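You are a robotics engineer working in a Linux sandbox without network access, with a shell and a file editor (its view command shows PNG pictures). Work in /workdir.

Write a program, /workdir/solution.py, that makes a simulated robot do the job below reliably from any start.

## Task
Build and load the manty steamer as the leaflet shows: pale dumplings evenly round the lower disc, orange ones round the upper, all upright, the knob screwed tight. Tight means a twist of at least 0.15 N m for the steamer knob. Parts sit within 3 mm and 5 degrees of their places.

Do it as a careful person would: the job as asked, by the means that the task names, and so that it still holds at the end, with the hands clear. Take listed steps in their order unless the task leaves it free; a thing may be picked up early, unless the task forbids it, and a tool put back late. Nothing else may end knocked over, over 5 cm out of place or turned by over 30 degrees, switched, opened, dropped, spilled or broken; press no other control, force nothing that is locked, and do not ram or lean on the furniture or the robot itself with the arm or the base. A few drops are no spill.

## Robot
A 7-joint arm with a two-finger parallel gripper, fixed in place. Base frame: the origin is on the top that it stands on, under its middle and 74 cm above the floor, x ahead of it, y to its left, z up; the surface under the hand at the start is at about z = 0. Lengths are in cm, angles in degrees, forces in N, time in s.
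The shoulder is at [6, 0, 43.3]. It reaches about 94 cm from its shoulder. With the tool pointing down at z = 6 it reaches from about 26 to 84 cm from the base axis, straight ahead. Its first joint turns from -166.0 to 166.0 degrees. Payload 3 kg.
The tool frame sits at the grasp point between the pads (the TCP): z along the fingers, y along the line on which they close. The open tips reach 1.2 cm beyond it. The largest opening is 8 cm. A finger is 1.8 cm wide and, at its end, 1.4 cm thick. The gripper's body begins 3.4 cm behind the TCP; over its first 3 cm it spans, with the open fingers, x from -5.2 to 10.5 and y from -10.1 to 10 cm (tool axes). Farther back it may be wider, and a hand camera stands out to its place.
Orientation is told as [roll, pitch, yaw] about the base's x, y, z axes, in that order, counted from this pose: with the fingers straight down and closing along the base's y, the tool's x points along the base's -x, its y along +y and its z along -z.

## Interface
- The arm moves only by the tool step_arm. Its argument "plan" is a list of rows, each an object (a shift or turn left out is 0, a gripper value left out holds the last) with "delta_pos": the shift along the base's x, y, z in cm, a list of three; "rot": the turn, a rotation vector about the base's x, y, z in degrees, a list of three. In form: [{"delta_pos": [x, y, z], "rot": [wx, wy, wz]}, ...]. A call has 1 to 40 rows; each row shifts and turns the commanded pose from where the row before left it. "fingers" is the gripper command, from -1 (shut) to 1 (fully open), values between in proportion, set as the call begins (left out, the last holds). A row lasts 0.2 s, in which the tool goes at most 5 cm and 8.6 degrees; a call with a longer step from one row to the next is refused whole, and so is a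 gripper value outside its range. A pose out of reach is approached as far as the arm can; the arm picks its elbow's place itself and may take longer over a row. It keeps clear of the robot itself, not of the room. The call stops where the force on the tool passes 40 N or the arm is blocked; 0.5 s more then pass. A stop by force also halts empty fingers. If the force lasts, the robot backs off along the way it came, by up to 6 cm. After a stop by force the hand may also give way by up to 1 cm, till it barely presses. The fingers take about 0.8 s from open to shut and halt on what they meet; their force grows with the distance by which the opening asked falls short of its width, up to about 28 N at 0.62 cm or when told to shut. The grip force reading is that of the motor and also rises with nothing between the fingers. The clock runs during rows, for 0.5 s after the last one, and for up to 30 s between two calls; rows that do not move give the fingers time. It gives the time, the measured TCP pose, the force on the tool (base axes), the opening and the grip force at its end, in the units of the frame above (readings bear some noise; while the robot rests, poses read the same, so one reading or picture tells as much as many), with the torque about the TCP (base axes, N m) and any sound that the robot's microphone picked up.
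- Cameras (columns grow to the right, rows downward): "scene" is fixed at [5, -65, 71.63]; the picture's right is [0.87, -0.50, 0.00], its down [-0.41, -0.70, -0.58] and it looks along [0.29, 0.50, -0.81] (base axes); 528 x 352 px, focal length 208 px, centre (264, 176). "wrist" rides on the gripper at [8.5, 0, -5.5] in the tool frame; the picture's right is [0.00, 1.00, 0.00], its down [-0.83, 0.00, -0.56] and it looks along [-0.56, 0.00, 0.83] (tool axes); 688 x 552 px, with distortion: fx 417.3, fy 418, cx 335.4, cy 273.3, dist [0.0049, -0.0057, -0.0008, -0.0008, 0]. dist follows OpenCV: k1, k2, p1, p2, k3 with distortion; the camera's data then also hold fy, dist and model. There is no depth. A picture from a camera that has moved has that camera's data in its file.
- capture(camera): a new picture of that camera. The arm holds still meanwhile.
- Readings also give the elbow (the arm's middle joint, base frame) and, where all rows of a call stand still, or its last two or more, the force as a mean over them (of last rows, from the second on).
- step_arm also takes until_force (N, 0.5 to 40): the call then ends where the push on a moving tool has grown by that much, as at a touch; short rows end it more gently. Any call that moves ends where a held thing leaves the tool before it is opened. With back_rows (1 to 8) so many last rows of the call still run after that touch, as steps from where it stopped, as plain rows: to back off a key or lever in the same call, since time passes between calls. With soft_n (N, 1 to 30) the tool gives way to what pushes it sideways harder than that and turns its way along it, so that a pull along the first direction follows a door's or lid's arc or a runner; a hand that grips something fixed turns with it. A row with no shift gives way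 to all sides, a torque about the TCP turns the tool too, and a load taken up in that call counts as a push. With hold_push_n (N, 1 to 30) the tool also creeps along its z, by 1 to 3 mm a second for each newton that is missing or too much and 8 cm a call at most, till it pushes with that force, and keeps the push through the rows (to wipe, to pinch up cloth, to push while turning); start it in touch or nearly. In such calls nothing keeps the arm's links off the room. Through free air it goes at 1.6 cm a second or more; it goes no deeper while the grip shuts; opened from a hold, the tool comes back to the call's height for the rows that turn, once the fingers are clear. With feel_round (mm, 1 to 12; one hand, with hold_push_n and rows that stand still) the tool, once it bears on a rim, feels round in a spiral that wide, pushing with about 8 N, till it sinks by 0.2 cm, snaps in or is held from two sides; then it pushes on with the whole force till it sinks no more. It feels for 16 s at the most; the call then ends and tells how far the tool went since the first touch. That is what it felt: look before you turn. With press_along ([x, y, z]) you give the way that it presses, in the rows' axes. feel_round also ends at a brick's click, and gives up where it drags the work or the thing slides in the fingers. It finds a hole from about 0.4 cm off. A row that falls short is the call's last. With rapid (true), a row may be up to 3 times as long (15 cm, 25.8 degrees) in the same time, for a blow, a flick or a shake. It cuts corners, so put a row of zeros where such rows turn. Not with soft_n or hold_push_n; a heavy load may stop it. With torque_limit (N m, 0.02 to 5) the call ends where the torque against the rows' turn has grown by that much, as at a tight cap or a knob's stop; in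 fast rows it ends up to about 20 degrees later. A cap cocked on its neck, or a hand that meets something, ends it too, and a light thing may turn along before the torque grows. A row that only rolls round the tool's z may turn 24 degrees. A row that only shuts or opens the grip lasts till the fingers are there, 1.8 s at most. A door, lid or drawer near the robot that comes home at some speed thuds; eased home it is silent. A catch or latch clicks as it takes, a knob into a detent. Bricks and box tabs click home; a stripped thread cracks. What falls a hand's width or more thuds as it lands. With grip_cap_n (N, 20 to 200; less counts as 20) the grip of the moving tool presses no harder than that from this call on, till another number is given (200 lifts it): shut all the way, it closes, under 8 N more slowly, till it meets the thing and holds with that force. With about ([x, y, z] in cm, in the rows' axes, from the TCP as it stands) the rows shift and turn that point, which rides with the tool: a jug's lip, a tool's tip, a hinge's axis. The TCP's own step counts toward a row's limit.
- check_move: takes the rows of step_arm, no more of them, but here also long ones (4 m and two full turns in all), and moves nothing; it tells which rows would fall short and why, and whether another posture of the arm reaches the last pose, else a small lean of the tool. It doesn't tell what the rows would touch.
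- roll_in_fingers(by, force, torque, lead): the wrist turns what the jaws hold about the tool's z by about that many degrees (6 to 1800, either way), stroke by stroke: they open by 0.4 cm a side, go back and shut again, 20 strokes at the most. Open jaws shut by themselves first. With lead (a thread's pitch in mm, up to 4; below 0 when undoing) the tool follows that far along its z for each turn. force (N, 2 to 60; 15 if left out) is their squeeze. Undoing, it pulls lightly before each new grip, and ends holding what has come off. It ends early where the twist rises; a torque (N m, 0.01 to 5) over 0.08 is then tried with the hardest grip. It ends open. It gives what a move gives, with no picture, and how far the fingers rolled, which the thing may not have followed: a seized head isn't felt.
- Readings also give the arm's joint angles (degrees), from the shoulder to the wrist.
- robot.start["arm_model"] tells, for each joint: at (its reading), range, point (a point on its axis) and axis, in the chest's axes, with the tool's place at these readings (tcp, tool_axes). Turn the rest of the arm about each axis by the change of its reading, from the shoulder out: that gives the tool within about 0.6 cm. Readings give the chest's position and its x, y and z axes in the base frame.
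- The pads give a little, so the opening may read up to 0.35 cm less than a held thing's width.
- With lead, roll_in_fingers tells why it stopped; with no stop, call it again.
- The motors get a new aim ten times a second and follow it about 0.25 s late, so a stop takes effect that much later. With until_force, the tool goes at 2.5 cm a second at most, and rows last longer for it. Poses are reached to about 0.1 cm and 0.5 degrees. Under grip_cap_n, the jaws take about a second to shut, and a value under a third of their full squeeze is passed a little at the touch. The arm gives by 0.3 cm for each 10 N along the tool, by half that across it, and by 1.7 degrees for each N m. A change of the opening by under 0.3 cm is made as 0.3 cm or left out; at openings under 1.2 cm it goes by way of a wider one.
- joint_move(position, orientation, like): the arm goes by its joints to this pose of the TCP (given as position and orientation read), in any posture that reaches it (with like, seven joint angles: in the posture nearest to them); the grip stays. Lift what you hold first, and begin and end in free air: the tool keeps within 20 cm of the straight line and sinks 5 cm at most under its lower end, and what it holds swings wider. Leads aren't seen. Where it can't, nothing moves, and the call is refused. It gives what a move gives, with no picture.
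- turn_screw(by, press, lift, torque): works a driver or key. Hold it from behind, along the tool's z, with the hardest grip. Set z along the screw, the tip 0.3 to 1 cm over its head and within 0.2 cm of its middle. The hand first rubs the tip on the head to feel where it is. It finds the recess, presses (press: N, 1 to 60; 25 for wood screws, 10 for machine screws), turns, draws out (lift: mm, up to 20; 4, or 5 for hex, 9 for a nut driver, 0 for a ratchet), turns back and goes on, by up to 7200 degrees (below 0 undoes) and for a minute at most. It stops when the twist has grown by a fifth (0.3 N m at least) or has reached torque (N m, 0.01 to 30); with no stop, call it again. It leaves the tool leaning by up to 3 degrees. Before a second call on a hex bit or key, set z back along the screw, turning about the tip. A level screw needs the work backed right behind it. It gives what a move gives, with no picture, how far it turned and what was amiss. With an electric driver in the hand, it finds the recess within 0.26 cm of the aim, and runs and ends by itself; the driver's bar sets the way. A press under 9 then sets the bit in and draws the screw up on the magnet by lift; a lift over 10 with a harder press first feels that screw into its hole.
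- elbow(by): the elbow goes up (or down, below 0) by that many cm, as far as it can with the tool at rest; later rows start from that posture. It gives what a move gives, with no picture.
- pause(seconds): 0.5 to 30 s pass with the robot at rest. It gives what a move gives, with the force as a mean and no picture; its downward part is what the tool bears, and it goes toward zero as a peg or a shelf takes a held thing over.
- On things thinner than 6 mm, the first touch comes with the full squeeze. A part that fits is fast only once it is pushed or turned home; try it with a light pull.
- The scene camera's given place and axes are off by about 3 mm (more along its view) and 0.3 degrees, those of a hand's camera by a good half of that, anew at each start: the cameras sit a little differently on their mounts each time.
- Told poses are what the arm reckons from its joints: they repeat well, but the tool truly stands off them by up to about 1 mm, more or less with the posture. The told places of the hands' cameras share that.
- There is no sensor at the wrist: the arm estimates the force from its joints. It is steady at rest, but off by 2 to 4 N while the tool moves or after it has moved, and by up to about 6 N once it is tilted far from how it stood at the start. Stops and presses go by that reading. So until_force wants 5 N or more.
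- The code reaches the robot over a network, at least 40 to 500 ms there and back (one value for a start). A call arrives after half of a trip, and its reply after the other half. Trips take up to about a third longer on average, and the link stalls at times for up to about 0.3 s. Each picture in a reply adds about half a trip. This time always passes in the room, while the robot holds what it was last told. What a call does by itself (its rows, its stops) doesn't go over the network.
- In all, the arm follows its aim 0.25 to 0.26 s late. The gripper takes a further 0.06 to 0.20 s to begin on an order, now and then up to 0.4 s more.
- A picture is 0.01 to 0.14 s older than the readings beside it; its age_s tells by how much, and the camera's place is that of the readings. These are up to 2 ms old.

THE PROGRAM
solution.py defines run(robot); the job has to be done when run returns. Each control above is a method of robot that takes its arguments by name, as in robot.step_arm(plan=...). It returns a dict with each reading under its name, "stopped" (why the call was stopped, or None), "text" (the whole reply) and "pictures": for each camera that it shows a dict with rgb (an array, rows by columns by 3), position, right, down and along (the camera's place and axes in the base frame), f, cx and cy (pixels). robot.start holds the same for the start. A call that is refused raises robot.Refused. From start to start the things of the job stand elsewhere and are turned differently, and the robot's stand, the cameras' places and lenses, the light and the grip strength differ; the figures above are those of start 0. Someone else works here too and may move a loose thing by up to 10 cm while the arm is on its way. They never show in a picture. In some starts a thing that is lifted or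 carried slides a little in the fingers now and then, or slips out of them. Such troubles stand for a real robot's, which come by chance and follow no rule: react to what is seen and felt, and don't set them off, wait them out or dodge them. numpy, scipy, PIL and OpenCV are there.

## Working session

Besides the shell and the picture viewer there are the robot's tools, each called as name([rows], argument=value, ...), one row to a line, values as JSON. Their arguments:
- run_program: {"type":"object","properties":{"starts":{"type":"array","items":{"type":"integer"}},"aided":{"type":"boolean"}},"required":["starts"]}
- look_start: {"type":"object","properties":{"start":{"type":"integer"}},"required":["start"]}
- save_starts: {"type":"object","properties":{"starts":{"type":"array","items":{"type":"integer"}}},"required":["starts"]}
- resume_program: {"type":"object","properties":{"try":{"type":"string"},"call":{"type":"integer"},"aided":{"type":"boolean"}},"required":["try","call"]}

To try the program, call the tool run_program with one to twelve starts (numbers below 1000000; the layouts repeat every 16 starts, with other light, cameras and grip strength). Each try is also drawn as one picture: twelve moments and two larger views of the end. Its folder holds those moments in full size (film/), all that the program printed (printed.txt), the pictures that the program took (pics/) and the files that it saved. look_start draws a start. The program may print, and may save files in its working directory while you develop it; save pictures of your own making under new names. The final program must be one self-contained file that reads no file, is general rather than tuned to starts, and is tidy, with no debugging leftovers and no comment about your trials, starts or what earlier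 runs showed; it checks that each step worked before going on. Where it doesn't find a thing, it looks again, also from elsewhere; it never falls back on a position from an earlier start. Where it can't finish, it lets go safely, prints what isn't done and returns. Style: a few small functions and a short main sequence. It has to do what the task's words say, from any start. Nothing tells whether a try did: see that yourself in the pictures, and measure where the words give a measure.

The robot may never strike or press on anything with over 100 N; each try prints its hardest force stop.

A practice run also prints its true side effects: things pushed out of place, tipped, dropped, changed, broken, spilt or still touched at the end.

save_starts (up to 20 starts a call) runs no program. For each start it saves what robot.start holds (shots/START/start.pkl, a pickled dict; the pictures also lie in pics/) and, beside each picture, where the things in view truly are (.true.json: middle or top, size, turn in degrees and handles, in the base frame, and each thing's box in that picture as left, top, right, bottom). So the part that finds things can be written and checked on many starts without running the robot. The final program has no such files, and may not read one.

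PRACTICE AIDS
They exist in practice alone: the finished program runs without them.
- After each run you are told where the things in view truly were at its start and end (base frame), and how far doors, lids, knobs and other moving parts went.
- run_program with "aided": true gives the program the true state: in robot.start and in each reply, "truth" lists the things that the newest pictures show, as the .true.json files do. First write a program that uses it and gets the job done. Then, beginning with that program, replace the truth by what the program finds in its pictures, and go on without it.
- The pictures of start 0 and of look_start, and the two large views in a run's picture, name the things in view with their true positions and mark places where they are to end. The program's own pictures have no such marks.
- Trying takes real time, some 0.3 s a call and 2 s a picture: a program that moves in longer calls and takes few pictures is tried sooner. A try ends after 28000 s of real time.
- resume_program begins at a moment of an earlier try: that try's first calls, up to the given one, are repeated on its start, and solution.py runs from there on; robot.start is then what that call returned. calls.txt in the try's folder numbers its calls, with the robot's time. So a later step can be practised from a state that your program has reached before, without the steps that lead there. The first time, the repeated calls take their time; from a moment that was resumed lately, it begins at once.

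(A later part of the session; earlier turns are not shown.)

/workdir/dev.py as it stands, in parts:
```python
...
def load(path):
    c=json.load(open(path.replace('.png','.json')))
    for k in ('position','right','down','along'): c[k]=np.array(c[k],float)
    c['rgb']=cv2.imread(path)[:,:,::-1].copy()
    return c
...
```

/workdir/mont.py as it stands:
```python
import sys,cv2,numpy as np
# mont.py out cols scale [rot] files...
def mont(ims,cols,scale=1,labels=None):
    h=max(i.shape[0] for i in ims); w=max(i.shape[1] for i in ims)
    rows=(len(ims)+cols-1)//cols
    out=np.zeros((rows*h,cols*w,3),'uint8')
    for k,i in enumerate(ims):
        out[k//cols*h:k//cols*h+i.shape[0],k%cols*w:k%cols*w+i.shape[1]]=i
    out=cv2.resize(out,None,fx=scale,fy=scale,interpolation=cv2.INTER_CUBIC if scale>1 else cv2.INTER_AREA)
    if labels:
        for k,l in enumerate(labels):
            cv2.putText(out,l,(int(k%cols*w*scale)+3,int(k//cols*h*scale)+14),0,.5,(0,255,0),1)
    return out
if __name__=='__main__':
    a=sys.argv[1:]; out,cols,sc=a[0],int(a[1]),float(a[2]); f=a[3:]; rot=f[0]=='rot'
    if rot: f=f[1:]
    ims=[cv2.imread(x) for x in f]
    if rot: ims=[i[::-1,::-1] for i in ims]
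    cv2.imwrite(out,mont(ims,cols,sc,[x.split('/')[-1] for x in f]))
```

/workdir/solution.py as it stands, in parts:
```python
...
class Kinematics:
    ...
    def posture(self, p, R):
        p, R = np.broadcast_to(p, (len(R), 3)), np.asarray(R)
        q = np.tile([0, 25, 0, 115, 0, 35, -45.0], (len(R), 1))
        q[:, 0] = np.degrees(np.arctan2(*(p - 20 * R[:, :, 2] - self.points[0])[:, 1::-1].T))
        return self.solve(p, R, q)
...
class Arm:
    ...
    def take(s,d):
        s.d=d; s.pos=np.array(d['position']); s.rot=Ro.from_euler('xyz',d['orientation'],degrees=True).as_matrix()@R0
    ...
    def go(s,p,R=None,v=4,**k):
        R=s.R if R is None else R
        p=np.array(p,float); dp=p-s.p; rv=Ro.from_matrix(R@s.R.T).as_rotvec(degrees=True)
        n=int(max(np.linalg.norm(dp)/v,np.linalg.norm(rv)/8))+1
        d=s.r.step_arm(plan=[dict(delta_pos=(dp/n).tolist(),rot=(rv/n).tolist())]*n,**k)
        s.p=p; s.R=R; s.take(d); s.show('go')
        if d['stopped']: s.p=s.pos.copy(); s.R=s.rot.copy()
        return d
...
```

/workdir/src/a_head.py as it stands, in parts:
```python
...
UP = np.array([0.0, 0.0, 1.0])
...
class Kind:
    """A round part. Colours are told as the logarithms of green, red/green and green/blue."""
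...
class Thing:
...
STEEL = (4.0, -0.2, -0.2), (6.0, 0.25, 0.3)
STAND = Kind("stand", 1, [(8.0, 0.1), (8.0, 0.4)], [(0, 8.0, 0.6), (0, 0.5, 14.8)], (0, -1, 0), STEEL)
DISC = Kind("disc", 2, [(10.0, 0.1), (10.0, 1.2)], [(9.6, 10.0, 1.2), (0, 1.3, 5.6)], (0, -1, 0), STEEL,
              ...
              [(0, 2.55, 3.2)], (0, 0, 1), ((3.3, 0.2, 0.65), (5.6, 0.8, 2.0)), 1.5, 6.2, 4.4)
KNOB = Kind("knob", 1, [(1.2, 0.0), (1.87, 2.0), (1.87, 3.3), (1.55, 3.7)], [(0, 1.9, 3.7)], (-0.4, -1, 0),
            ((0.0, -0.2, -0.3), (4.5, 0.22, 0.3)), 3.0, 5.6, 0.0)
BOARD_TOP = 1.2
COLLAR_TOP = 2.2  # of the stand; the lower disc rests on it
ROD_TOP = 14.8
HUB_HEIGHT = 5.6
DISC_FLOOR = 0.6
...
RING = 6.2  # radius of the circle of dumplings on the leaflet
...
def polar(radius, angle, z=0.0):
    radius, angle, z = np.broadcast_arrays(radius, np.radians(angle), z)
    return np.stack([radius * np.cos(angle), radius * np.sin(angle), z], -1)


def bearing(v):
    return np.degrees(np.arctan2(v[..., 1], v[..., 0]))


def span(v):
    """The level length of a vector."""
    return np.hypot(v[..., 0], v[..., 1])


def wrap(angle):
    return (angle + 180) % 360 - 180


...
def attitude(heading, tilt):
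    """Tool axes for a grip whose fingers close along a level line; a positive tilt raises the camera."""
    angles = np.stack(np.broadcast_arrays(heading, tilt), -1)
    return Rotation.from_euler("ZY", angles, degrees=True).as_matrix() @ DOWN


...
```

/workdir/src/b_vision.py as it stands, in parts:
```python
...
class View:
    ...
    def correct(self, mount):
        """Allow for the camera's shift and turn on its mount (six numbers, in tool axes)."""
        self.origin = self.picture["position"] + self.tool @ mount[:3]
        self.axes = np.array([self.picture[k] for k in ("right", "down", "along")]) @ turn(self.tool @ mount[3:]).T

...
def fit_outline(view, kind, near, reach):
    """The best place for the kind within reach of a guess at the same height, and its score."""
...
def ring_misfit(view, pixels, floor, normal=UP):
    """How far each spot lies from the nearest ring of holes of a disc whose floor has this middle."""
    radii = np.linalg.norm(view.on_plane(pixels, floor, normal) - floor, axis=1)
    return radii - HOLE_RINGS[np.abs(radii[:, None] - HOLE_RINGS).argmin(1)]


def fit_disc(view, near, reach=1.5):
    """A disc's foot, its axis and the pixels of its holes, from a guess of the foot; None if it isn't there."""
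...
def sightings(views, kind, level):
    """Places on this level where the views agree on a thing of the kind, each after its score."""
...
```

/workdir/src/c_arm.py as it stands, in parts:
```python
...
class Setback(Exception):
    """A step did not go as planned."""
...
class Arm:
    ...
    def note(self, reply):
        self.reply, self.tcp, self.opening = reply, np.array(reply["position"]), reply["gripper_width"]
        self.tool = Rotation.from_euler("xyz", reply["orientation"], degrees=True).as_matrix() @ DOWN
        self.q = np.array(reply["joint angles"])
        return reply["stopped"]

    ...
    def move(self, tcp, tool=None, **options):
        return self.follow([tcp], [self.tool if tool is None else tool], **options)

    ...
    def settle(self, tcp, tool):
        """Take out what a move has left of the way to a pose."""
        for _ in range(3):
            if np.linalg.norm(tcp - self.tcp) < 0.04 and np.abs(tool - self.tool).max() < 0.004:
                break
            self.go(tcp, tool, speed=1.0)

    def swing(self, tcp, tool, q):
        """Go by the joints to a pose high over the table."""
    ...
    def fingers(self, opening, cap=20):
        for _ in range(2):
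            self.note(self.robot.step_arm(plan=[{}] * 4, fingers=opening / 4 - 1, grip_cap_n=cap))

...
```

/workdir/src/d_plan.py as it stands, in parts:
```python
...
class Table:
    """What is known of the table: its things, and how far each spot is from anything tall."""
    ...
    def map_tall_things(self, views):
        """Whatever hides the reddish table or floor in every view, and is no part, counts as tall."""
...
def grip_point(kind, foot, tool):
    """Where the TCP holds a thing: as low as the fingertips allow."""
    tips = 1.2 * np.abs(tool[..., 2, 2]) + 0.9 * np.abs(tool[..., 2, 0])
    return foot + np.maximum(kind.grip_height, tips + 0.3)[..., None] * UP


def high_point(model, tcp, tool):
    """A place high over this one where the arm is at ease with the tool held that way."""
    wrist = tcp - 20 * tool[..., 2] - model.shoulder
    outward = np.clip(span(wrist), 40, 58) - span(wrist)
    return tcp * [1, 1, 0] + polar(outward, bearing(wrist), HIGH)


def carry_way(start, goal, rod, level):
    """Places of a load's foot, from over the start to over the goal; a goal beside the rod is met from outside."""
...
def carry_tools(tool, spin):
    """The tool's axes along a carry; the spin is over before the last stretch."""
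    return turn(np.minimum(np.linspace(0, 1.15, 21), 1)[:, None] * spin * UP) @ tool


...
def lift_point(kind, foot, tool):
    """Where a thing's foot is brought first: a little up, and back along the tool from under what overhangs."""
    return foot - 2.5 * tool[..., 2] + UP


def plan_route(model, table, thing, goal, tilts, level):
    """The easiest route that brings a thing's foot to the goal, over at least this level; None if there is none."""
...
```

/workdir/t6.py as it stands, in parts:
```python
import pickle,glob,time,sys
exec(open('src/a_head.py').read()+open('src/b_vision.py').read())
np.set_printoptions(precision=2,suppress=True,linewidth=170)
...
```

```bash
cd /workdir && python - <<'E'
s=open('src/a_head.py').read()
a=s.index('STAND = Kind'); b=s.index('KNOB = Kind')
s=s[:a]+'''STAND = Kind("stand", 1, [(8.03, 0.8)], [(0, 8.0, 0.8), (0, 0.5, 14.8)], (0, -1, 0), STEEL)
DISC = Kind("disc", 2, [(10.0, 0.1), (10.0, 1.2)], [(9.6, 10.0, 1.2), (0, 1.3, 5.6)], (0, -1, 0), STEEL,
            4.5, 5.0, 0.0)
PALE = Kind("pale dumpling", 5, [(2.1, 0.1), (2.53, 0.6), (2.57, 1.1), (2.33, 1.95), (1.75, 2.7), (0.65, 3.7)],
            [(0, 2.55, 2.0), (0, 1.6, 3.7)], (0.7, -2, 0), ((4.3, -0.15, -0.05), (6.0, 0.2, 0.35)), 1.5, 6.2, 4.4)
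ORANGE = Kind("orange dumpling", 5, [(2.15, 0.2), (2.45, 0.5), (2.54, 1.2), (2.45, 2.1), (1.95, 2.8), (1.0, 3.2)],
              [(0, 2.55, 3.2)], (0, 0, 1), ((3.3, 0.2, 0.6), (5.6, 0.8, 2.0)), 1.5, 6.2, 4.4)
'''+s[b:]
open('src/a_head.py','w').write(s)
E
cat > src/e_find.py <<'E'
# ---------------------------------------------------------------- taking stock

def rise(arm):
    """Bring the hand up to where it is clear of everything."""
    if arm.tcp[2] < HIGH - 1:
        arm.go(high_point(arm.model, arm.tcp, arm.tool), arm.tool)


def travel(arm, tcp, tool, posture=None):
    """Bring the empty hand to a pose, from above."""
    rise(arm)
    high = tcp if tcp[2] >= HIGH else high_point(arm.model, tcp, tool)
    arm.swing(high, tool, arm.model.posture(high, tool[None])[0][0] if posture is None else posture)
    arm.go(tcp, tool)


def overview(arm, turned):
    """Pictures of the whole table from high up."""
    views = []
    for radius, tilt, azimuths in ((34, 30, (-66, -22, 22, 66)), (45, 10, (54, 18, -18, -54))):
        for azimuth in np.add(azimuths, turned):
            travel(arm, arm.model.shoulder * [1, 1, 0] + polar(radius, azimuth, 44), attitude(azimuth, tilt))
            views.append(arm.look())
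    return views


def survey(arm, table):
    """Find all the parts, and whatever else stands in the way."""
    views = []
    for turned in (0, 11, -11):
        views += overview(arm, turned)
        table.things = []
        for kind, level in ((STAND, 0), (DISC, 0), (KNOB, 0), (ORANGE, BOARD_TOP), (PALE, BOARD_TOP)):
            for score, at in sorted(sightings(views, kind, level), key=lambda sighting: -sighting[0]):
                if score > 0.75 and len(table.all(kind)) < kind.count and all(span(at - t.at) > 4 for t in table.things):
                    table.things.append(Thing(kind, at))
        if all(len(table.all(kind)) == kind.count for kind in (STAND, DISC, KNOB, ORANGE, PALE)):
            table.map_tall_things(views)
            return
    raise Setback("not all parts are in sight")


def calibrate(arm, table):
    """Find how the camera sits on its mount, from a disc's holes seen from several sides."""
    disc = min(table.all(DISC), key=lambda disc: abs(span(disc.at - arm.model.shoulder) - 50))
    heading, views = bearing(disc.at - arm.model.shoulder), []
    for spin, tilt in ((120, 0), (30, 0), (-60, 0), (0, 45)):
        travel(arm, disc.at + 16 * UP, attitude(heading + spin, tilt))
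        views.append(arm.look())
    fits = [fit_disc(view, disc.at) for view in views]
    if None in fits:
        raise Setback("the disc has gone")

    def misfit(x):
        for view in views:
            view.correct(x[:6])
        floor = disc.at + [*x[6:], DISC_FLOOR]
        return np.concatenate([ring_misfit(view, fit[2], floor) for view, fit in zip(views, fits)] + [0.03 * x[:6]])
    best = least_squares(misfit, np.zeros(8), loss="soft_l1", f_scale=0.03)
    log('calib', best.x, np.std(best.fun))
    arm.mount, disc.at = best.x[:6], disc.at + [*best.x[6:], 0]


def locate(view, thing, reach=1.5):
    """Bring a thing's place up to date from a close picture."""
    if thing.kind is DISC:
        fit = fit_disc(view, thing.at, reach)
        at, score = (fit[0], 1.0) if fit else (None, 0.0)
    else:
        at, score = fit_outline(view, thing.kind, thing.at, reach)
    log_seen(view, thing, at, score)
    if score < 0.55:
        raise Setback(f"the {thing.kind.name} is not where it was")
    thing.at = np.array([*at[:2], thing.at[2]])


E
cat > src/f_job.py <<'E'
# ---------------------------------------------------------------- handling

def plan(arm, table, thing, goal, tilts, level):
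    route = plan_route(arm.model, table, thing, goal, tilts, level)
    if route is None:
        raise Setback(f"there is no way for the {thing.kind.name}")
    log('route', thing.kind.name, thing.at, goal, desc(route))
    return route


def pick(arm, thing, route):
    kind, tool = thing.kind, route.take
    arm.fingers(kind.opening)
    travel(arm, grip_point(kind, thing.at, tool) - HOVER * tool[:, 2], tool, route.posture)
    locate(arm.look(), thing)
    grip = grip_point(kind, thing.at, tool)
    arm.go(grip - 4 * tool[:, 2], tool)
    arm.go(grip, tool, speed=1.0, until_force=10)
    locate(arm.look(), thing, 0.8)
    arm.settle(grip_point(kind, thing.at, tool), tool)
    arm.fingers(kind.squeeze, 20 if kind.squeeze else 200)
    show(arm, 'closed')


def carry(arm, table, thing, route, goal):
    kind = thing.kind
    lift = lift_point(kind, thing.at, route.take)
    feet = carry_way(lift, goal, table.stack[0].at, route.level)
    tools = carry_tools(route.take, route.spin)
    arm.go(grip_point(kind, lift, route.take), route.take, speed=1.5)
    arm.go(grip_point(kind, feet, tools), tools)
    show(arm, 'carried')


def let_go(arm, kind):
    arm.fingers(kind.opening)
    arm.go(arm.tcp - HOVER * arm.tool[:, 2], arm.tool, speed=2.0)


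def sight_steamer(arm, table, tool):
    top = table.stack[-1]
    arm.fingers(8.0)
    travel(arm, top.at * [1, 1, 0] + 22 * UP, tool)
    locate(arm.look(), top)
    for thing in table.stack:
        thing.at[:2] = top.at[:2]


def mount_disc(arm, table, disc):
    level = COLLAR_TOP + HUB_HEIGHT * (len(table.stack) - 1)
    tilts = (52, 56) if len(table.stack) == 1 else (-20, -10, 0, 10, 20, 30)
    route = plan(arm, table, disc, table.stack[0].at + level * UP, tilts, ROD_TOP + 1.2)
    sight_steamer(arm, table, route.put)
    goal = table.stack[0].at + level * UP
    pick(arm, disc, route)
    carry(arm, table, disc, route, goal)
    over = table.stack[0].at + (ROD_TOP + 0.6) * UP
    foot = arm.tcp - DISC.grip_height * UP
    for _ in range(3):
        view = arm.look()
        foot, axis, _ = fit_disc(view, foot)
        log('in hand', foot - over, axis, truth(DISC, foot))
        fix = Rotation.align_vectors(UP, axis)[0].as_matrix()
        arm.settle(over + fix @ (arm.tcp - foot), fix @ arm.tool)
        foot = over
    seat = arm.tcp + goal - over
    for z in (3, 1, -0.1):
        arm.move(seat + z * UP, speed=0.5, until_force=6)
        show(arm, f'down {arm.tcp - seat}')
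    let_go(arm, DISC)
    disc.at = goal
    table.stack.append(disc)
    locate(arm.look(), disc)


def place_dumpling(arm, table, dumpling, offset):
    disc, kind = table.stack[-1], dumpling.kind
    route = plan(arm, table, dumpling, disc.at + offset, (-30, -20, -10, 0, 10, 20, 30, 37, 44), max(6.8, disc.at[2] + 3))
    pick(arm, dumpling, route)
    carry(arm, table, dumpling, route, disc.at + offset)
    locate(arm.look(), disc)
    dumpling.at = disc.at + offset
    grip = grip_point(kind, dumpling.at, route.put)
    arm.go(grip + 0.5 * UP, route.put, speed=1.0)
    arm.settle(grip, route.put)
    show(arm, 'placed')
    let_go(arm, kind)
    locate(arm.look(), dumpling)
    log('   off', dumpling.at - disc.at - offset)


def load_disc(arm, table, kind, phase):
    shoulder = arm.model.shoulder
    slots = sorted(polar(RING, phase + 72 * np.arange(5), DISC_FLOOR), key=lambda s: -span(table.stack[0].at + s - shoulder))
    dumplings = sorted(table.all(kind), key=lambda t: span(t.at - shoulder))
    for dumpling, slot in sorted(zip(dumplings, slots), key=lambda pair: abs(span(pair[0].at - shoulder) - 50)):
        place_dumpling(arm, table, dumpling, slot)


def screw_knob(arm, table):
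    knob = table.all(KNOB)[0]
    route = plan(arm, table, knob, table.stack[0].at + ROD_TOP * UP, (0,), ROD_TOP + 1.2)
    sight_steamer(arm, table, route.put)
    goal = table.stack[0].at + ROD_TOP * UP
    pick(arm, knob, route)
    carry(arm, table, knob, route, goal)
    grip = grip_point(KNOB, goal, route.put)
    arm.settle(grip + 0.5 * UP, route.put)
    arm.look()
    arm.move(grip - 1.5 * UP, speed=0.2, until_force=5)
    show(arm, f'knob down {arm.tcp - grip}')
    arm.look()
    for _ in range(3):
        arm.note(arm.robot.roll_in_fingers(by=900, force=20, torque=0.25, lead=1.25))
        show(arm, f'rolled {arm.tcp - grip}')
        arm.look()
        log(truth(KNOB, goal), truth(STAND, goal))
    let_go(arm, KNOB)


def run(robot):
    arm, table = Arm(robot), Table()
    survey(arm, table)
    table.stack = table.all(STAND)
    calibrate(arm, table)
    phase = bearing(table.stack[0].at - arm.model.shoulder)
    for kind in (PALE, ORANGE):
        board = np.mean([thing.at for thing in table.all(kind)], 0)
        mount_disc(arm, table, min((d for d in table.all(DISC) if d not in table.stack), key=lambda d: span(d.at - board)))
        load_disc(arm, table, kind, phase)
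    screw_knob(arm, table)
    rise(arm)
E
cat > src/z_dev.py <<'E'


# ---------------------------------------------------------------- DEV
import pickle, traceback
np.set_printoptions(precision=2, suppress=True, linewidth=200)
NAMES = {STAND: 'steamer stand', DISC: 'steamer disc', PALE: 'meat dumpling', ORANGE: 'pumpkin dumpling', KNOB: 'steamer knob'}
DEV = dict(truth=[], calls=0, pics=0, views=[])
def log(*a): print(f"[{DEV['calls']}/{DEV['pics']}]", *[round(float(x), 3) if isinstance(x, (float, np.floating)) else x for x in a])
def desc(r): return f"t{np.degrees(np.arcsin(r.take[2,0])):.0f} h{wrap(bearing(r.take[:,1])-90):.0f} s{r.spin:.0f} l{r.level:.0f}"
def truth(kind, near):
    T = [t for t in DEV['truth'] if t['name'] == NAMES[kind]]
    if not T: return None
    t = min(T, key=lambda t: span(np.array(t['centre']) - near))
    return np.array([*t['centre'][:2], t['foot_top_z'][0], t['tilt'], t['yaw']])
def log_seen(view, thing, at, score):
    t = truth(thing.kind, thing.at)
    log('  seen', thing.kind.name, score, at, 'err', None if t is None or at is None else at - t[:3], None if t is None else t[3:])
SKIP = ('clock','position','orientation','contact_force','moment','gripper_width','grasp_force','joint angles','elbow','chest position','chest axes')
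def extra(d): return [l for l in d['text'].split('\n') if l.split(':')[0] not in SKIP and not l.startswith('joints allow')]
def show(arm, tag):
    d = arm.reply
    log('  ', tag, 'F', d['contact_force'], 'M', d['moment'], 'w', d['gripper_width'], 'g', d['grasp_force'], np.int32(d['joint angles']))
class Spy:
    def __init__(s, r): s.r = r; s.start = r.start; s.Refused = r.Refused
    def __getattr__(s, n):
        def f(**k):
            d = getattr(s.r, n)(**k); DEV['calls'] += 1
            if n == 'capture':
                DEV['pics'] += 1; DEV['truth'] = d.get('truth') or []
            elif d.get('stopped') or extra(d): log('      >', n, d.get('stopped'), extra(d))
            return d
        return f
_look = Arm.look
def look(s):
    v = _look(s); DEV['views'].append(dict(n=DEV['pics'], tcp=s.tcp, tool=s.tool, opening=s.opening, mount=s.mount, truth=DEV['truth'], pic={k: x for k, x in v.picture.items() if k != 'rgb'})); return v
Arm.look = look
_run = run
def run(robot):
    try: _run(Spy(robot))
    except Exception: log('EXC', traceback.format_exc()[-900:])
    pickle.dump(DEV['views'], open('views.pkl', 'wb'))
    print('\n' * 3000)
E
cat > mk.sh <<'E'
cat src/[a-z]_*.py > solution.py
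E
sh mk.sh; python -c "import solution"
```

```text
(no output)
```

run_program(starts=[6], aided=true)

```text
start 6: the program ran to its end; ended at 213 s after 127 calls; force stops 0; side effects: mt meat broken; picture: runs/008_start6/film.png
truly, at the start (base frame, cm): steamer stand middle [56.6, -18.9, 7.4], turned -59.0 degrees; steamer disc middle [38.9, 0.0, 2.8], turned -74.0 degrees; meat dumpling middle [20.2, -18.1, 3.1], turned -49.0 degrees; meat dumpling middle [25.6, -24.8, 3.1], turned 1.0 degrees; meat dumpling middle [31.5, -31.2, 3.1], turned 51.0 degrees; meat dumpling middle [28.4, -16.8, 3.1], turned 101.0 degrees; meat dumpling middle [34.0, -23.4, 3.1], turned 151.0 degrees; steamer disc middle [81.2, -32.5, 2.8], turned -49.0 degrees; pumpkin dumpling middle [57.2, -42.8, 2.8], turned -59.0 degrees; pumpkin dumpling middle [61.5, -50.2, 2.8], turned -9.0 degrees; pumpkin dumpling middle [66.3, -57.5, 2.8], turned 41.0 degrees; pumpkin dumpling middle [65.5, -42.8, 2.8], turned 91.0 degrees; pumpkin dumpling middle [69.9, -50.2, 2.8], turned 141.0 degrees; steamer knob middle [47.9, -36.2, 1.9], turned -64.0 degrees; steamer leaflet middle [76.7, 2.8, 13.3], turned -45.0 degrees; meat dumpling board middle [28.4, -22.4, 0.6], turned -49.0 degrees
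truly, at the end (base frame, cm): steamer stand middle [56.7, -18.8, 7.4], turned -59.0 degrees; steamer disc middle [56.7, -18.9, 5.0], turned -104.0 degrees; meat dumpling middle [20.2, -18.1, 3.1], turned -49.0 degrees; meat dumpling middle [25.6, -24.8, 3.1], turned 1.0 degrees; meat dumpling middle [31.2, -31.0, 3.1], turned 60.0 degrees; meat dumpling middle [28.4, -16.8, 3.1], turned 101.0 degrees; meat dumpling middle [34.0, -23.4, 3.1], turned 151.0 degrees; steamer disc middle [81.2, -32.5, 2.8], turned -49.0 degrees; pumpkin dumpling middle [57.2, -42.8, 2.8], turned -59.0 degrees; pumpkin dumpling middle [61.5, -50.2, 2.8], turned -9.0 degrees; pumpkin dumpling middle [66.3, -57.5, 2.8], turned 41.0 degrees; pumpkin dumpling middle [65.5, -42.8, 2.8], turned 91.0 degrees; pumpkin dumpling middle [69.9, -50.2, 2.8], turned 141.0 degrees; steamer knob middle [47.9, -36.2, 1.9], turned -64.0 degrees; meat dumpling board middle [28.4, -22.4, 0.6], turned -49.0 degrees; pumpkin dumpling board middle [64.6, -48.4, 0.6], turned -59.0 degrees
```

```bash
cd /workdir && grep -v '^$' runs/008_start6/printed.txt | cut -c1-330
```

```text
[64/20] calib [-0.18  0.02 -0.   -0.04  0.16 -0.16  0.08  0.07] 0.013
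[64/20] route disc [38.83 -0.04  0.  ] [ 56.36 -18.9    2.2 ] t56 h-75 s-30 l16
[65/20]       > step_arm None ['mean force: [0.28, -2.09, 0.25]']
[66/20]       > step_arm None ['mean force: [0.28, -2.1, 0.21]']
[70/21]   seen stand 0.991 [ 56.6  -18.82   0.  ] err [-0.    0.08  0.  ] [  0. -59.]
[71/21]       > step_arm None ['mean force: [2.66, 0.99, -2.19]']
[72/21]       > step_arm None ['mean force: [2.68, 1.02, -2.19]']
[76/22]   seen disc 1.0 [38.81 -0.13 -0.1 ] err [-0.09 -0.13 -0.1 ] [  0. -74.]
[79/23]   seen disc 1.0 [38.81 -0.04 -0.17] err [-0.09 -0.04 -0.17] [  0. -74.]
[82/23]       > step_arm None ['mean force: [0.02, 0.24, -1.54]']
[83/23]       > step_arm None ['mean force: [0.22, 0.0, -1.74]']
[83/23]    closed F [0.0, 0.2, -2.0] M [0.26, -0.3, -0.13] w 2.59 g 44.0 [-32  42  11 136  46  51   8]
[85/23]    carried F [0.0, 2.5, -3.8] M [-0.06, 0.12, 0.04] w 2.55 g 44.4 [-38  32   4 113  52  70  34]
[86/24] in hand [-0.03  0.09  0.46] [ 0. -0.  1.] [  56.7  -18.7   16.     0.  -104. ]
[90/25] in hand [-0.05 -0.05  0.04] [ 0. -0.  1.] [  56.7  -18.8   15.6    0.  -104. ]
[94/26] in hand [ 0.02 -0.05 -0.05] [ 0. -0.  1.] [  56.7  -18.8   15.5    0.  -104. ]
[98/26]       > step_arm stopped in row 12: the force on the tool changed by as much as was asked; the commanded pose now lies on the row's line, as far along as the tool got ["stopped in row 12: the force on the tool changed by as much as was asked; the commanded pose now lies on the row's line, as far along as the tool got"]
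[98/26]    down [-0.03  0.09 10.84] F [2.0, 0.9, -4.1] M [0.05, 0.0, -0.04] w 2.59 g 43.5 [-40  36   5 112  52  68  33]
[99/26]    down [-0.04 -0.02  0.99] F [0.4, 1.5, -3.5] M [-0.04, 0.04, 0.23] w 2.55 g 44.7 [-39  49   5 105  53  63  27]
[100/26]    down [-0.04  0.02 -0.03] F [-0.6, 2.7, -4.0] M [-0.16, 0.02, -0.03] w 2.55 g 43.9 [-39  51   5 104  53  63  27]
[101/26]       > step_arm None ['mean force: [0.14, 2.94, -1.43]']
[102/26]       > step_arm None ['mean force: [0.26, 3.08, -0.99]']
[104/27]   seen disc 1.0 [ 56.51 -18.94   2.06] err [-0.19 -0.04 -0.14] [   0. -104.]
[104/27] route pale dumpling [ 31.44 -31.26   1.2 ] [ 50.54 -20.59   2.8 ] t-10 h75 s-60 l7
[105/27]       > step_arm None ['mean force: [2.63, 0.22, -3.94]']
[106/27]       > step_arm None ['mean force: [2.6, 0.22, -3.93]']
[110/28]   seen pale dumpling 0.955 [ 31.43 -31.09   1.2 ] err [-0.07  0.11 -0.  ] [ 0. 51.]
[113/29]   seen pale dumpling 0.74 [ 31.41 -31.07   1.2 ] err [-0.09  0.13 -0.  ] [ 0. 51.]
[117/29]       > step_arm stopped in row 2: the held thing left the tool; the commanded pose is now the measured one ['mean force: [1.62, 1.48, -1.32]', 'stopped in row 2: the held thing left the tool; the commanded pose is now the measured one']
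[118/29]       > step_arm None ['mean force: [1.61, 1.47, -1.38]']
[118/29]    closed F [1.7, 1.3, -1.3] M [0.01, 0.1, -0.05] w 4.44 g 1.4 [ -65   39   10  142    6    5 -137]
[120/29]    carried F [0.5, 0.9, -1.2] M [0.09, -0.06, -0.15] w 4.37 g 0.1 [-30  34   8 136  35   2 -73]
[121/30]   seen disc 1.0 [ 56.51 -18.89   2.07] err [-0.19  0.01 -0.13] [   0. -104.]
[123/30]    placed F [-1.4, 3.1, -0.2] M [-0.1, -0.1, -0.17] w 4.37 g 0.1 [-33  41  11 132  34  -2 -75]
[124/30]       > step_arm None ['mean force: [-1.46, 3.06, -0.23]']
[125/30]       > step_arm None ['mean force: [-1.46, 3.06, -0.21]']
[127/31]   seen pale dumpling 0.207 [ 48.98 -21.27   2.8 ] err [14.98  2.13  1.6 ] [  0. 151.]
[127/31] EXC Traceback (most recent call last):
  File "solution.py", line 804, in run
    try: _run(Spy(robot))
         ~~~~^^^^^^^^^^^^
  File "solution.py", line 763, in run
    load_disc(arm, table, kind, phase)
    ~~~~~~~~~^^^^^^^^^^^^^^^^^^^^^^^^^
  File "solution.py", line 730, in load_disc
    place_dumpling(arm, table, dumpling, slot)
    ~~~~~~~~~~~~~~^^^^^^^^^^^^^^^^^^^^^^^^^^^^
  File "solution.py", line 721, in place_dumpling
    locate(arm.look(), dumpling)
    ~~~~~~^^^^^^^^^^^^^^^^^^^^^^
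  File "solution.py", line 630, in locate
    raise Setback(f"the {thing.kind.name} is not where it was")
<run_path>.Setback: the pale dumpling is not where it was
```

```bash
cd /workdir && ls runs/008_start6/pics | tail -30 | tr '\n' ' '; python mont.py v/a.png 3 0.75 $(ls runs/008_start6/pics/*wrist.png | tail -11 | sed -n '1p;3p;6p;7p;8p;9p'); sed -n '108,120p' runs/008_start6/calls.txt | cut -c1-250; grep -n "grip\|broken" runs/00[456]_start2/printed.txt | cut -c1-200 | head -70
```

```text
063_wrist.json 063_wrist.png 069_wrist.json 069_wrist.png 074_wrist.json 074_wrist.png 079_wrist.json 079_wrist.png 087_wrist.json 087_wrist.png 095_wrist.json 095_wrist.png 098_wrist.json 098_wrist.png 107_wrist.json 107_wrist.png 111_wrist.json 111_wrist.png 116_wrist.json 116_wrist.png 127_wrist.json 127_wrist.png 135_wrist.json 135_wrist.png 138_wrist.json 138_wrist.png 148_wrist.json 148_wrist.png 154_wrist.json 154_wrist.png 108 181.8 s joint_move
109 184.8 s step_arm
110 185.0 s capture
111 186.6 s step_arm
112 189.2 s step_arm
113 189.4 s capture
114 190.8 s step_arm
115 192.1 s step_arm
116 193.3 s step_arm
117 195.2 s step_arm
118 197.2 s step_arm
119 199.1 s step_arm
120 203.1 s step_arm
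runs/005_start2/printed.txt:5:grip 5.60 8.2 [35.4, -0.72, 2.65] [0.1, 0.0, -0.2] F [0.8, 0.1, -0.3] M [-0.24, 0.05, 0.06] w 5.59 g 0.0 [-0.3, 40.1, -1.8, 160.9, -3.5, -21.1, 1.7] None ['mean force: [0
runs/005_start2/printed.txt:6:grip 5.10 10.0 [35.4, -0.72, 2.65] [0.1, 0.0, -0.2] F [0.6, 0.3, -0.4] M [-0.26, 0.04, 0.06] w 5.1 g 0.0 [-0.3, 40.2, -1.8, 160.9, -3.5, -21.1, 1.7] None ['mean force: [0
runs/005_start2/printed.txt:10:grip 5.60 13.8 [35.42, -0.7, 2.61] [0.1, 0.0, -0.1] F [0.0, 0.8, 0.6] M [-0.06, -0.22, -0.01] w 5.59 g 0.1 [-0.3, 40.2, -1.8, 160.8, -3.4, -21.1, 1.7] None ['mean force:
runs/005_start2/printed.txt:11:grip 5.00 15.6 [35.42, -0.7, 2.61] [0.1, 0.0, -0.1] F [-0.1, 0.8, 0.5] M [-0.07, -0.22, 0.0] w 5.02 g 0.1 [-0.3, 40.2, -1.8, 160.8, -3.4, -21.1, 1.7] None ['mean force: 
runs/005_start2/printed.txt:15:grip 5.60 19.4 [35.4, -0.7, 2.64] [0.1, 0.0, -0.2] F [0.5, 1.1, -0.5] M [-0.06, -0.1, -0.12] w 5.62 g 0.0 [-0.3, 40.2, -1.8, 160.9, -3.4, -21.1, 1.7] None ['mean force: 
runs/005_start2/printed.txt:16:grip 4.90 21.2 [35.4, -0.7, 2.63] [0.1, 0.0, -0.1] F [0.5, 1.2, -0.6] M [-0.07, -0.11, -0.12] w 4.89 g 0.6 [-0.3, 40.2, -1.8, 160.9, -3.4, -21.1, 1.7] None ['mean force:
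runs/005_start2/printed.txt:20:grip 6.20 25.0 [35.41, -0.7, 2.66] [0.1, 0.0, -0.1] F [-0.4, -0.5, -0.4] M [-0.14, -0.12, 0.05] w 6.21 g 0.0 [-0.3, 40.1, -1.7, 160.9, -3.4, -21.0, 1.7] None ['mean forc
runs/005_start2/printed.txt:24:grip 5.60 31.0 [31.42, 6.37, 2.63] [0.1, 0.0, -0.1] F [0.0, 0.1, -0.4] M [-0.04, -0.19, 0.06] w 5.62 g 0.1 [-2.4, 44.4, 19.7, 163.0, 29.1, -28.8, -13.9] None ['mean forc
runs/005_start2/printed.txt:25:grip 4.80 32.3 [31.42, 6.37, 2.62] [0.1, 0.0, -0.1] F [0.0, 0.0, -0.6] M [-0.02, -0.19, 0.06] w 4.75 g 1.3 [-2.4, 44.4, 19.7, 163.0, 29.1, -28.8, -13.9] stopped in row 4
runs/005_start2/printed.txt:29:grip 5.60 36.2 [31.37, 6.41, 2.6] [0.1, 0.0, -0.1] F [-1.3, 0.4, 0.3] M [-0.08, -0.01, 0.05] w 5.62 g 0.0 [-2.2, 44.4, 19.5, 163.1, 28.8, -28.9, -13.7] None ['mean force
runs/005_start2/printed.txt:30:grip 4.70 37.5 [31.36, 6.41, 2.58] [0.1, 0.0, -0.1] F [-1.3, 0.4, -0.1] M [-0.08, -0.03, 0.05] w 4.16 g 9.3 [-2.3, 44.5, 19.5, 163.0, 28.8, -28.9, -13.7] stopped in row 
runs/005_start2/printed.txt:34:grip 5.60 41.3 [31.37, 6.42, 2.54] [0.1, 0.0, -0.1] F [-0.1, 0.0, -0.1] M [-0.14, -0.1, 0.05] w 5.64 g 0.0 [-2.1, 44.5, 19.3, 163.0, 28.5, -28.9, -13.5] None ['mean forc
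runs/005_start2/printed.txt:35:grip 4.60 42.8 [31.39, 6.41, 2.6] [0.1, 0.0, -0.1] F [0.6, 0.2, -0.5] M [-0.19, -0.05, -0.03] w 4.62 g 0.0 [-2.1, 44.4, 19.3, 163.1, 28.6, -28.8, -13.4] stopped in row 3
runs/005_start2/printed.txt:39:grip 6.20 47.6 [31.38, 6.41, 2.6] [0.1, -0.1, 0.0] F [0.0, 0.6, -0.3] M [-0.09, -0.2, 0.0] w 6.18 g 0.1 [-2.0, 44.5, 19.2, 163.1, 28.2, -29.1, -13.1] None ['mean force: 
runs/005_start2/printed.txt:43:grip 5.60 54.8 [73.72, 3.0, 2.61] [0.1, -0.1, 0.0] F [1.2, 1.2, -0.2] M [-0.18, 0.03, 0.01] w 5.56 g 0.1 [14.2, 62.1, -12.8, 86.5, 20.9, 33.5, -9.4] None ['mean force: [
runs/005_start2/printed.txt:44:grip 5.10 56.6 [73.72, 3.0, 2.61] [0.1, -0.1, 0.0] F [1.2, 1.2, -0.1] M [-0.19, 0.04, 0.01] w 5.08 g 0.0 [14.2, 62.1, -12.8, 86.5, 20.9, 33.5, -9.4] None ['mean force: [
runs/005_start2/printed.txt:48:grip 5.60 60.3 [73.69, 3.03, 2.61] [0.1, -0.1, 0.0] F [0.1, 0.2, -0.5] M [-0.18, 0.11, -0.16] w 5.56 g 0.1 [14.1, 62.1, -12.6, 86.6, 20.6, 33.5, -9.3] None ['mean force:
runs/005_start2/printed.txt:49:grip 5.00 62.1 [73.7, 3.03, 2.61] [0.1, -0.1, 0.0] F [0.0, 0.2, -0.5] M [-0.18, 0.11, -0.17] w 5.02 g 0.8 [14.1, 62.1, -12.6, 86.6, 20.6, 33.5, -9.3] None ['mean force: 
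runs/005_start2/printed.txt:53:grip 5.60 65.9 [73.72, 2.99, 2.62] [0.1, -0.1, -0.1] F [0.7, -0.5, 0.1] M [0.04, -0.03, -0.02] w 5.64 g 0.1 [13.9, 62.0, -12.5, 86.6, 20.4, 33.5, -9.1] None ['mean force
runs/005_start2/printed.txt:54:grip 4.90 69.0 [73.73, 2.99, 2.62] [0.1, -0.1, -0.1] F [0.5, -0.5, 0.2] M [0.05, -0.03, -0.03] w 4.51 g 11.0 [13.9, 62.0, -12.5, 86.6, 20.4, 33.5, -9.1] None ['mean forc
runs/005_start2/printed.txt:58:grip 6.20 72.8 [73.73, 3.0, 2.65] [0.1, -0.1, -0.1] F [-0.4, 0.7, -0.3] M [-0.15, -0.13, 0.11] w 6.16 g 0.1 [14.8, 62.2, -13.4, 86.4, 21.8, 33.8, -9.9] None ['mean force
runs/005_start2/printed.txt:62:grip 5.60 78.3 [75.2, 11.17, 2.63] [0.1, -0.1, -0.1] F [-0.4, -0.6, -0.8] M [-0.03, -0.08, -0.03] w 5.56 g 0.1 [20.4, 65.6, -13.5, 79.2, 20.6, 37.4, -1.7] None ['mean fo
runs/005_start2/printed.txt:63:grip 4.80 79.8 [75.2, 11.17, 2.63] [0.1, -0.1, -0.1] F [-0.4, -0.6, -0.7] M [-0.04, -0.08, -0.02] w 4.81 g 1.6 [20.4, 65.6, -13.5, 79.2, 20.6, 37.4, -1.7] stopped in row
runs/005_start2/printed.txt:67:grip 5.60 83.6 [75.24, 11.14, 2.61] [0.1, -0.1, -0.1] F [0.3, -0.3, 0.2] M [-0.01, -0.11, -0.03] w 5.59 g 0.0 [20.2, 65.7, -13.3, 79.1, 20.3, 37.4, -1.6] None ['mean for
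runs/005_start2/printed.txt:68:grip 4.70 85.5 [75.24, 11.14, 2.61] [0.1, -0.1, -0.1] F [0.3, -0.2, 0.2] M [-0.01, -0.1, -0.03] w 4.75 g 1.7 [20.2, 65.7, -13.3, 79.1, 20.3, 37.4, -1.6] None ['mean forc
runs/005_start2/printed.txt:72:grip 5.60 89.2 [75.19, 11.13, 2.63] [0.1, -0.1, -0.1] F [0.0, 0.4, -0.1] M [-0.14, 0.01, -0.01] w 5.56 g 0.2 [20.1, 65.5, -13.2, 79.3, 20.1, 37.3, -1.5] None ['mean forc
runs/005_start2/printed.txt:73:grip 4.60 91.0 [75.19, 11.14, 2.64] [0.1, -0.1, -0.1] F [0.0, 0.5, 0.1] M [-0.13, 0.01, -0.01] w 4.64 g 1.2 [20.1, 65.5, -13.1, 79.3, 20.1, 37.3, -1.6] None ['mean force
runs/005_start2/printed.txt:77:grip 6.20 95.0 [75.17, 11.19, 2.6] [0.1, -0.1, -0.1] F [-0.4, 0.3, 0.0] M [-0.2, -0.09, 0.0] w 6.24 g 0.1 [20.0, 65.5, -13.0, 79.3, 19.8, 37.3, -1.4] None ['mean force: 
runs/006_start2/printed.txt:12:grip 6.20 43.2 [35.47, -0.68, 2.61] [-0.1, 0.0, 0.0] F [-0.3, 1.6, -0.9] M [-0.32, -0.18, 0.15] w 6.21 g 0.1 [-0.9, 40.1, -0.5, 160.8, -0.7, -20.9, -0.6] None ['mean for
runs/006_start2/printed.txt:21:grip 6.20 59.0 [31.43, 6.43, 2.6] [0.0, 0.1, -0.1] F [1.1, 0.5, -1.0] M [-0.19, 0.01, 0.03] w 6.21 g 0.1 [-0.4, 43.9, 17.7, 163.2, 26.6, -28.2, -11.2] None ['mean force:
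runs/006_start2/printed.txt:35:grip 6.20 94.7 [73.86, 2.95, 2.6] [0.0, 0.0, -0.1] F [-1.2, 0.2, -0.2] M [-0.2, -0.19, 0.07] w 6.18 g 0.1 [13.5, 62.2, -12.1, 86.0, 19.4, 33.8, -8.5] None ['mean force: 
runs/006_start2/printed.txt:40:W 5.3 {'grip_cap_n': 20} 5.27/0.1 5.27/0.1
runs/006_start2/printed.txt:41:W 4.7 {'grip_cap_n': 20} 4.78/2.0 4.75/1.5 4.75/1.4 4.75/1.7 4.75/1.9 4.75/1.2 4.75/1.2 4.75/1.7
runs/006_start2/printed.txt:42:W 5.3 {'grip_cap_n': 20} 5.24/0.0 5.24/0.0
runs/006_start2/printed.txt:43:W 4.5 {'grip_cap_n': 20} 4.59/2.9 4.56/2.2 4.56/1.9 4.56/1.5 4.56/2.3 4.56/2.1 4.56/2.2 4.56/1.8
runs/006_start2/printed.txt:44:W 5.3 {'grip_cap_n': 20} 5.24/0.0 5.24/0.0
runs/006_start2/printed.txt:45:W 4.3 {'grip_cap_n': 20} 4.46/4.4 4.40/2.7 4.40/2.3 4.40/3.1 4.40/2.7 4.40/2.9 4.40/3.1 4.40/2.5
runs/006_start2/printed.txt:46:W 5.3 {'grip_cap_n': 20} 5.29/0.0 5.29/0.0
runs/006_start2/printed.txt:47:W 0 {'grip_cap_n': 20} 3.40/17.1 2.67/15.9 2.43/16.2 2.27/16.4 2.11/17.4 2.05/16.9 2.05/16.3 2.05/16.5
runs/006_start2/printed.txt:51:grip 6.20 138.1 [75.29, 11.24, 2.68] [0.1, 0.4, -0.1] F [1.4, -0.7, 0.4] M [-0.02, 0.06, -0.12] w 6.16 g 0.1 [18.3, 65.5, -11.1, 78.5, 16.9, 38.0, 0.3] None ['mean force
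```

View /workdir/v/a.png

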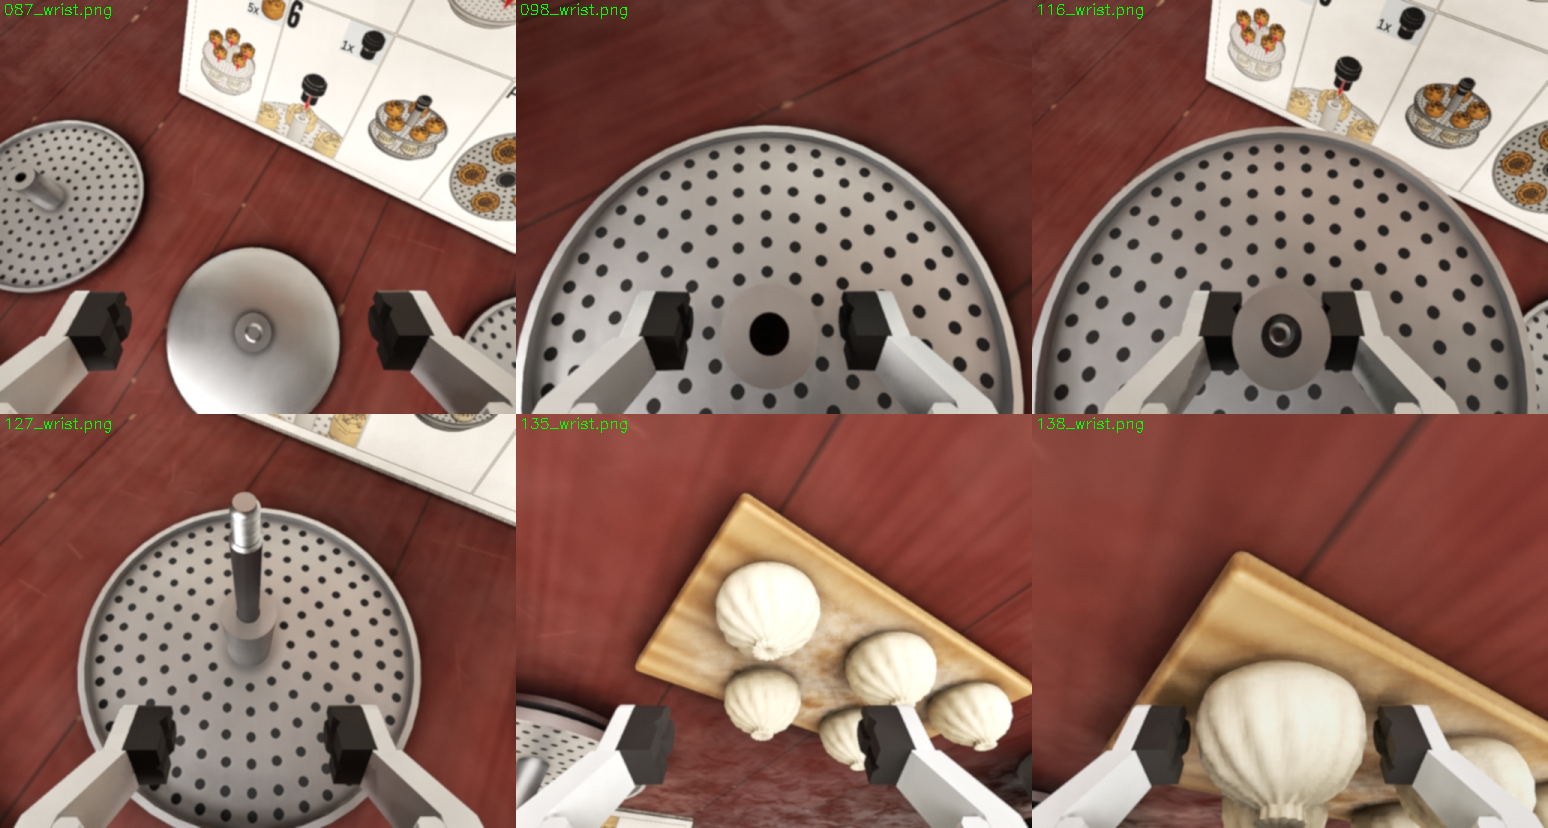

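```bash
cd /workdir && python - <<'E'
import pickle
V=pickle.load(open('runs/008_start6/views.pkl','rb'))
for v in V[-4:]:
    print(v['n'],[t for t in v['truth'] if 'meat' in t['name'] and t['centre'][1]<-30])
E
sed -n '136,156p' runs/008_start6/calls.txt | cut -c1-250; grep "^W" runs/006_start2/printed.txt | cut -c1-250; sed -n '/def run/,$p' runs/006_start2/solution.py; python mont.py v/a.png 4 0.6 runs/008_start6/film/*{09,10,11,12}* ; ls runs/008_start6/film
```

```text
28 [{'name': 'meat dumpling', 'centre': [31.5, -31.2, 3.1], 'size': [5.1, 5.1, 3.7], 'yaw': 51.0, 'tilt': 0, 'foot_top_z': [1.2, 4.9]}]
29 [{'name': 'meat dumpling', 'centre': [31.5, -31.2, 3.1], 'size': [5.1, 5.1, 3.7], 'yaw': 51.0, 'tilt': 0, 'foot_top_z': [1.2, 4.9]}]
30 [{'name': 'meat dumpling', 'centre': [31.2, -31.0, 3.1], 'size': [5.1, 5.1, 3.7], 'yaw': 60.0, 'tilt': 0, 'foot_top_z': [1.2, 4.9]}]
31 [{'name': 'meat dumpling', 'centre': [31.2, -31.0, 3.1], 'size': [5.1, 5.1, 3.7], 'yaw': 60.0, 'tilt': 0, 'foot_top_z': [1.2, 4.9]}]
W 5.3 {} 5.29/0.1 5.29/0.0
W 5.0 {} 5.02/0.3 5.02/0.1 5.02/0.3 5.02/0.4 5.02/0.9 5.02/0.3 5.02/0.1 5.02/0.3
W 4.7 {} 4.62/1.6S 4.59/1.8 4.59/1.9 4.59/1.9 4.59/1.7 4.59/1.3 4.59/1.6 4.59/1.4
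W 4.4 {} 4.43/2.4 4.43/3.2 4.43/2.6 4.43/2.8 4.43/1.9 4.43/2.6 4.43/2.6 4.43/2.2
W 4.1 {} 4.24/4.3 4.24/4.3 4.24/4.7 4.24/5.0 4.24/4.8 4.24/4.3 4.24/5.0 4.24/4.6
W 3.8 {} 4.02/8.3 4.00/7.7 4.00/8.0 4.00/7.4 4.00/7.1 4.00/7.5 4.00/7.4 4.00/7.7
W 0 {} 3.43/15.5 3.05/16.7 2.81/16.5 2.65/16.8 2.62/16.5 2.62/16.1 2.62/16.1 2.62/16.4
W 5.3 {} 5.32/0.0 5.32/0.1
W 4.5 {} 4.56/5.0 4.08/11.2S 4.13/11.6 4.54/1.3 4.56/1.8 4.56/1.8 4.56/1.0 4.56/1.2
W 5.3 {} 5.24/0.0 5.24/0.1
W 4.3 {} 4.40/3.3 4.35/2.5 4.32/2.1 4.32/2.5 4.32/2.3 4.32/2.0 4.32/2.6 4.32/2.3
W 5.3 {} 5.32/0.1 5.32/0.1
W 4.1 {} 4.10/5.7 3.70/11.0S 4.16/2.0 4.16/2.3 4.16/2.3 4.16/2.5 4.16/1.8 4.16/2.1
W 5.3 {'grip_cap_n': 20} 5.27/0.1 5.27/0.1
W 4.7 {'grip_cap_n': 20} 4.78/2.0 4.75/1.5 4.75/1.4 4.75/1.7 4.75/1.9 4.75/1.2 4.75/1.2 4.75/1.7
W 5.3 {'grip_cap_n': 20} 5.24/0.0 5.24/0.0
W 4.5 {'grip_cap_n': 20} 4.59/2.9 4.56/2.2 4.56/1.9 4.56/1.5 4.56/2.3 4.56/2.1 4.56/2.2 4.56/1.8
W 5.3 {'grip_cap_n': 20} 5.24/0.0 5.24/0.0
W 4.3 {'grip_cap_n': 20} 4.46/4.4 4.40/2.7 4.40/2.3 4.40/3.1 4.40/2.7 4.40/2.9 4.40/3.1 4.40/2.5
W 5.3 {'grip_cap_n': 20} 5.29/0.0 5.29/0.0
W 0 {'grip_cap_n': 20} 3.40/17.1 2.67/15.9 2.43/16.2 2.27/16.4 2.11/17.4 2.05/16.9 2.05/16.3 2.05/16.5
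def run(robot):
    a=Arm(robot)
    for xy,ws,k in (((35.4,-0.7),[5.3,5.0,4.7,4.4,4.1,3.8],{}),((31.4,6.4),[0],{}),((73.8,3.0),[5.3,4.5,5.3,4.3,5.3,4.1],{}),((75.3,11.2),[5.3,4.7,5.3,4.5,5.3,4.3,5.3,0],dict(grip_cap_n=20))):
        a.go([*xy,12],ori(0),fingers=.55)
        a.go([*xy,2.65],ori(0)); 
        for w in ws:
            watch(a,w,2 if w>5.1 else 8,**k)
        a.go([*xy,4.5],v=1); tr(a,xy)
        a.go([*xy,2.65],v=1)
        a.grip(6.2)
        a.go([*xy,8],ori(0)); tr(a,xy)
    print('\n'*3000)
00_0s.png
01_18s.png
02_30s.png
03_48s.png
04_59s.png
05_86s.png
06_97s.png
07_117s.png
08_131s.png
09_162s.png
10_182s.png
11_213s.png[ WARN:0@0.041] global loadsave.cpp:275 findDecoder imread_('runs/008_start6/film/*12*'): can't open/read file: check file path/integrity
Traceback (most recent call last):
  File "/workdir/mont.py", line 19, in <module>
    cv2.imwrite(out,mont(ims,cols,sc,[x.split('/')[-1] for x in f]))
                    ~~~~^^^^^^^^^^^^^^^^^^^^^^^^^^^^^^^^^^^^^^^^^^^
  File "/workdir/mont.py", line 4, in mont
    h=max(i.shape[0] for i in ims); w=max(i.shape[1] for i in ims)
  File "/workdir/mont.py", line 4, in <genexpr>
    h=max(i.shape[0] for i in ims); w=max(i.shape[1] for i in ims)
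          ^^^^^^^
AttributeError: 'NoneType' object has no attribute 'shape'
```

```bash
cd /workdir && cat > exp1.py <<'E'
def poll(arm, w, n, **k):
    out = []
    for i in range(n):
        d = arm.robot.r.step_arm(plan=[{}], **(dict(fingers=w / 4 - 1, **k) if i == 0 else {})); arm.note(d)
        out.append(f"{d['gripper_width']:.2f}/{d['grasp_force']:.1f}" + ('S' if d['stopped'] else ''))
    return f'[{w}] ' + ' '.join(out)
def _run(robot):
    arm, table = Arm(robot), Table()
    survey(arm, table); table.stack = table.all(STAND); calibrate(arm, table)
    P = [((5.3, 5.0, 4.7, 4.4), 20), ((5.3, 4.4), 20), ((5.3, 4.7), 20), ((5.3, 5.0, 4.7, 4.4), 200), ((4.6,), 20)]
    for kind in (PALE, ORANGE):
        for thing, (ws, cap) in zip(table.all(kind), P):
            route = plan_route(arm.model, table, thing, thing.at + [.1, 0, 0], (-20, -10, 0, 10, 20, 30, 40), 5)
            if route is None: continue
            tool = route.take
            arm.fingers(6.2)
            travel(arm, grip_point(kind, thing.at, tool) - HOVER * tool[:, 2], tool, route.posture)
            locate(arm.look(), thing); grip = grip_point(kind, thing.at, tool)
            arm.go(grip, tool, speed=1); arm.settle(grip, tool)
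            print('X', kind.name, ws, cap, desc(route))
            for rep in range(3):
                print('X   ', ' '.join(poll(arm, w, 4 if w == ws[-1] else 1 if w > 5.2 else 2, grip_cap_n=cap) for w in ws))
                if rep == 0: arm.look()
                poll(arm, 6.2, 2)
            arm.look(); print('X   ', truth(kind, thing.at) - [*thing.at, 0, 0])
            arm.go(arm.tcp - HOVER * tool[:, 2], tool)
E
cat src/[a-z]_*.py exp1.py > solution.py
```

```text
(no output)
```

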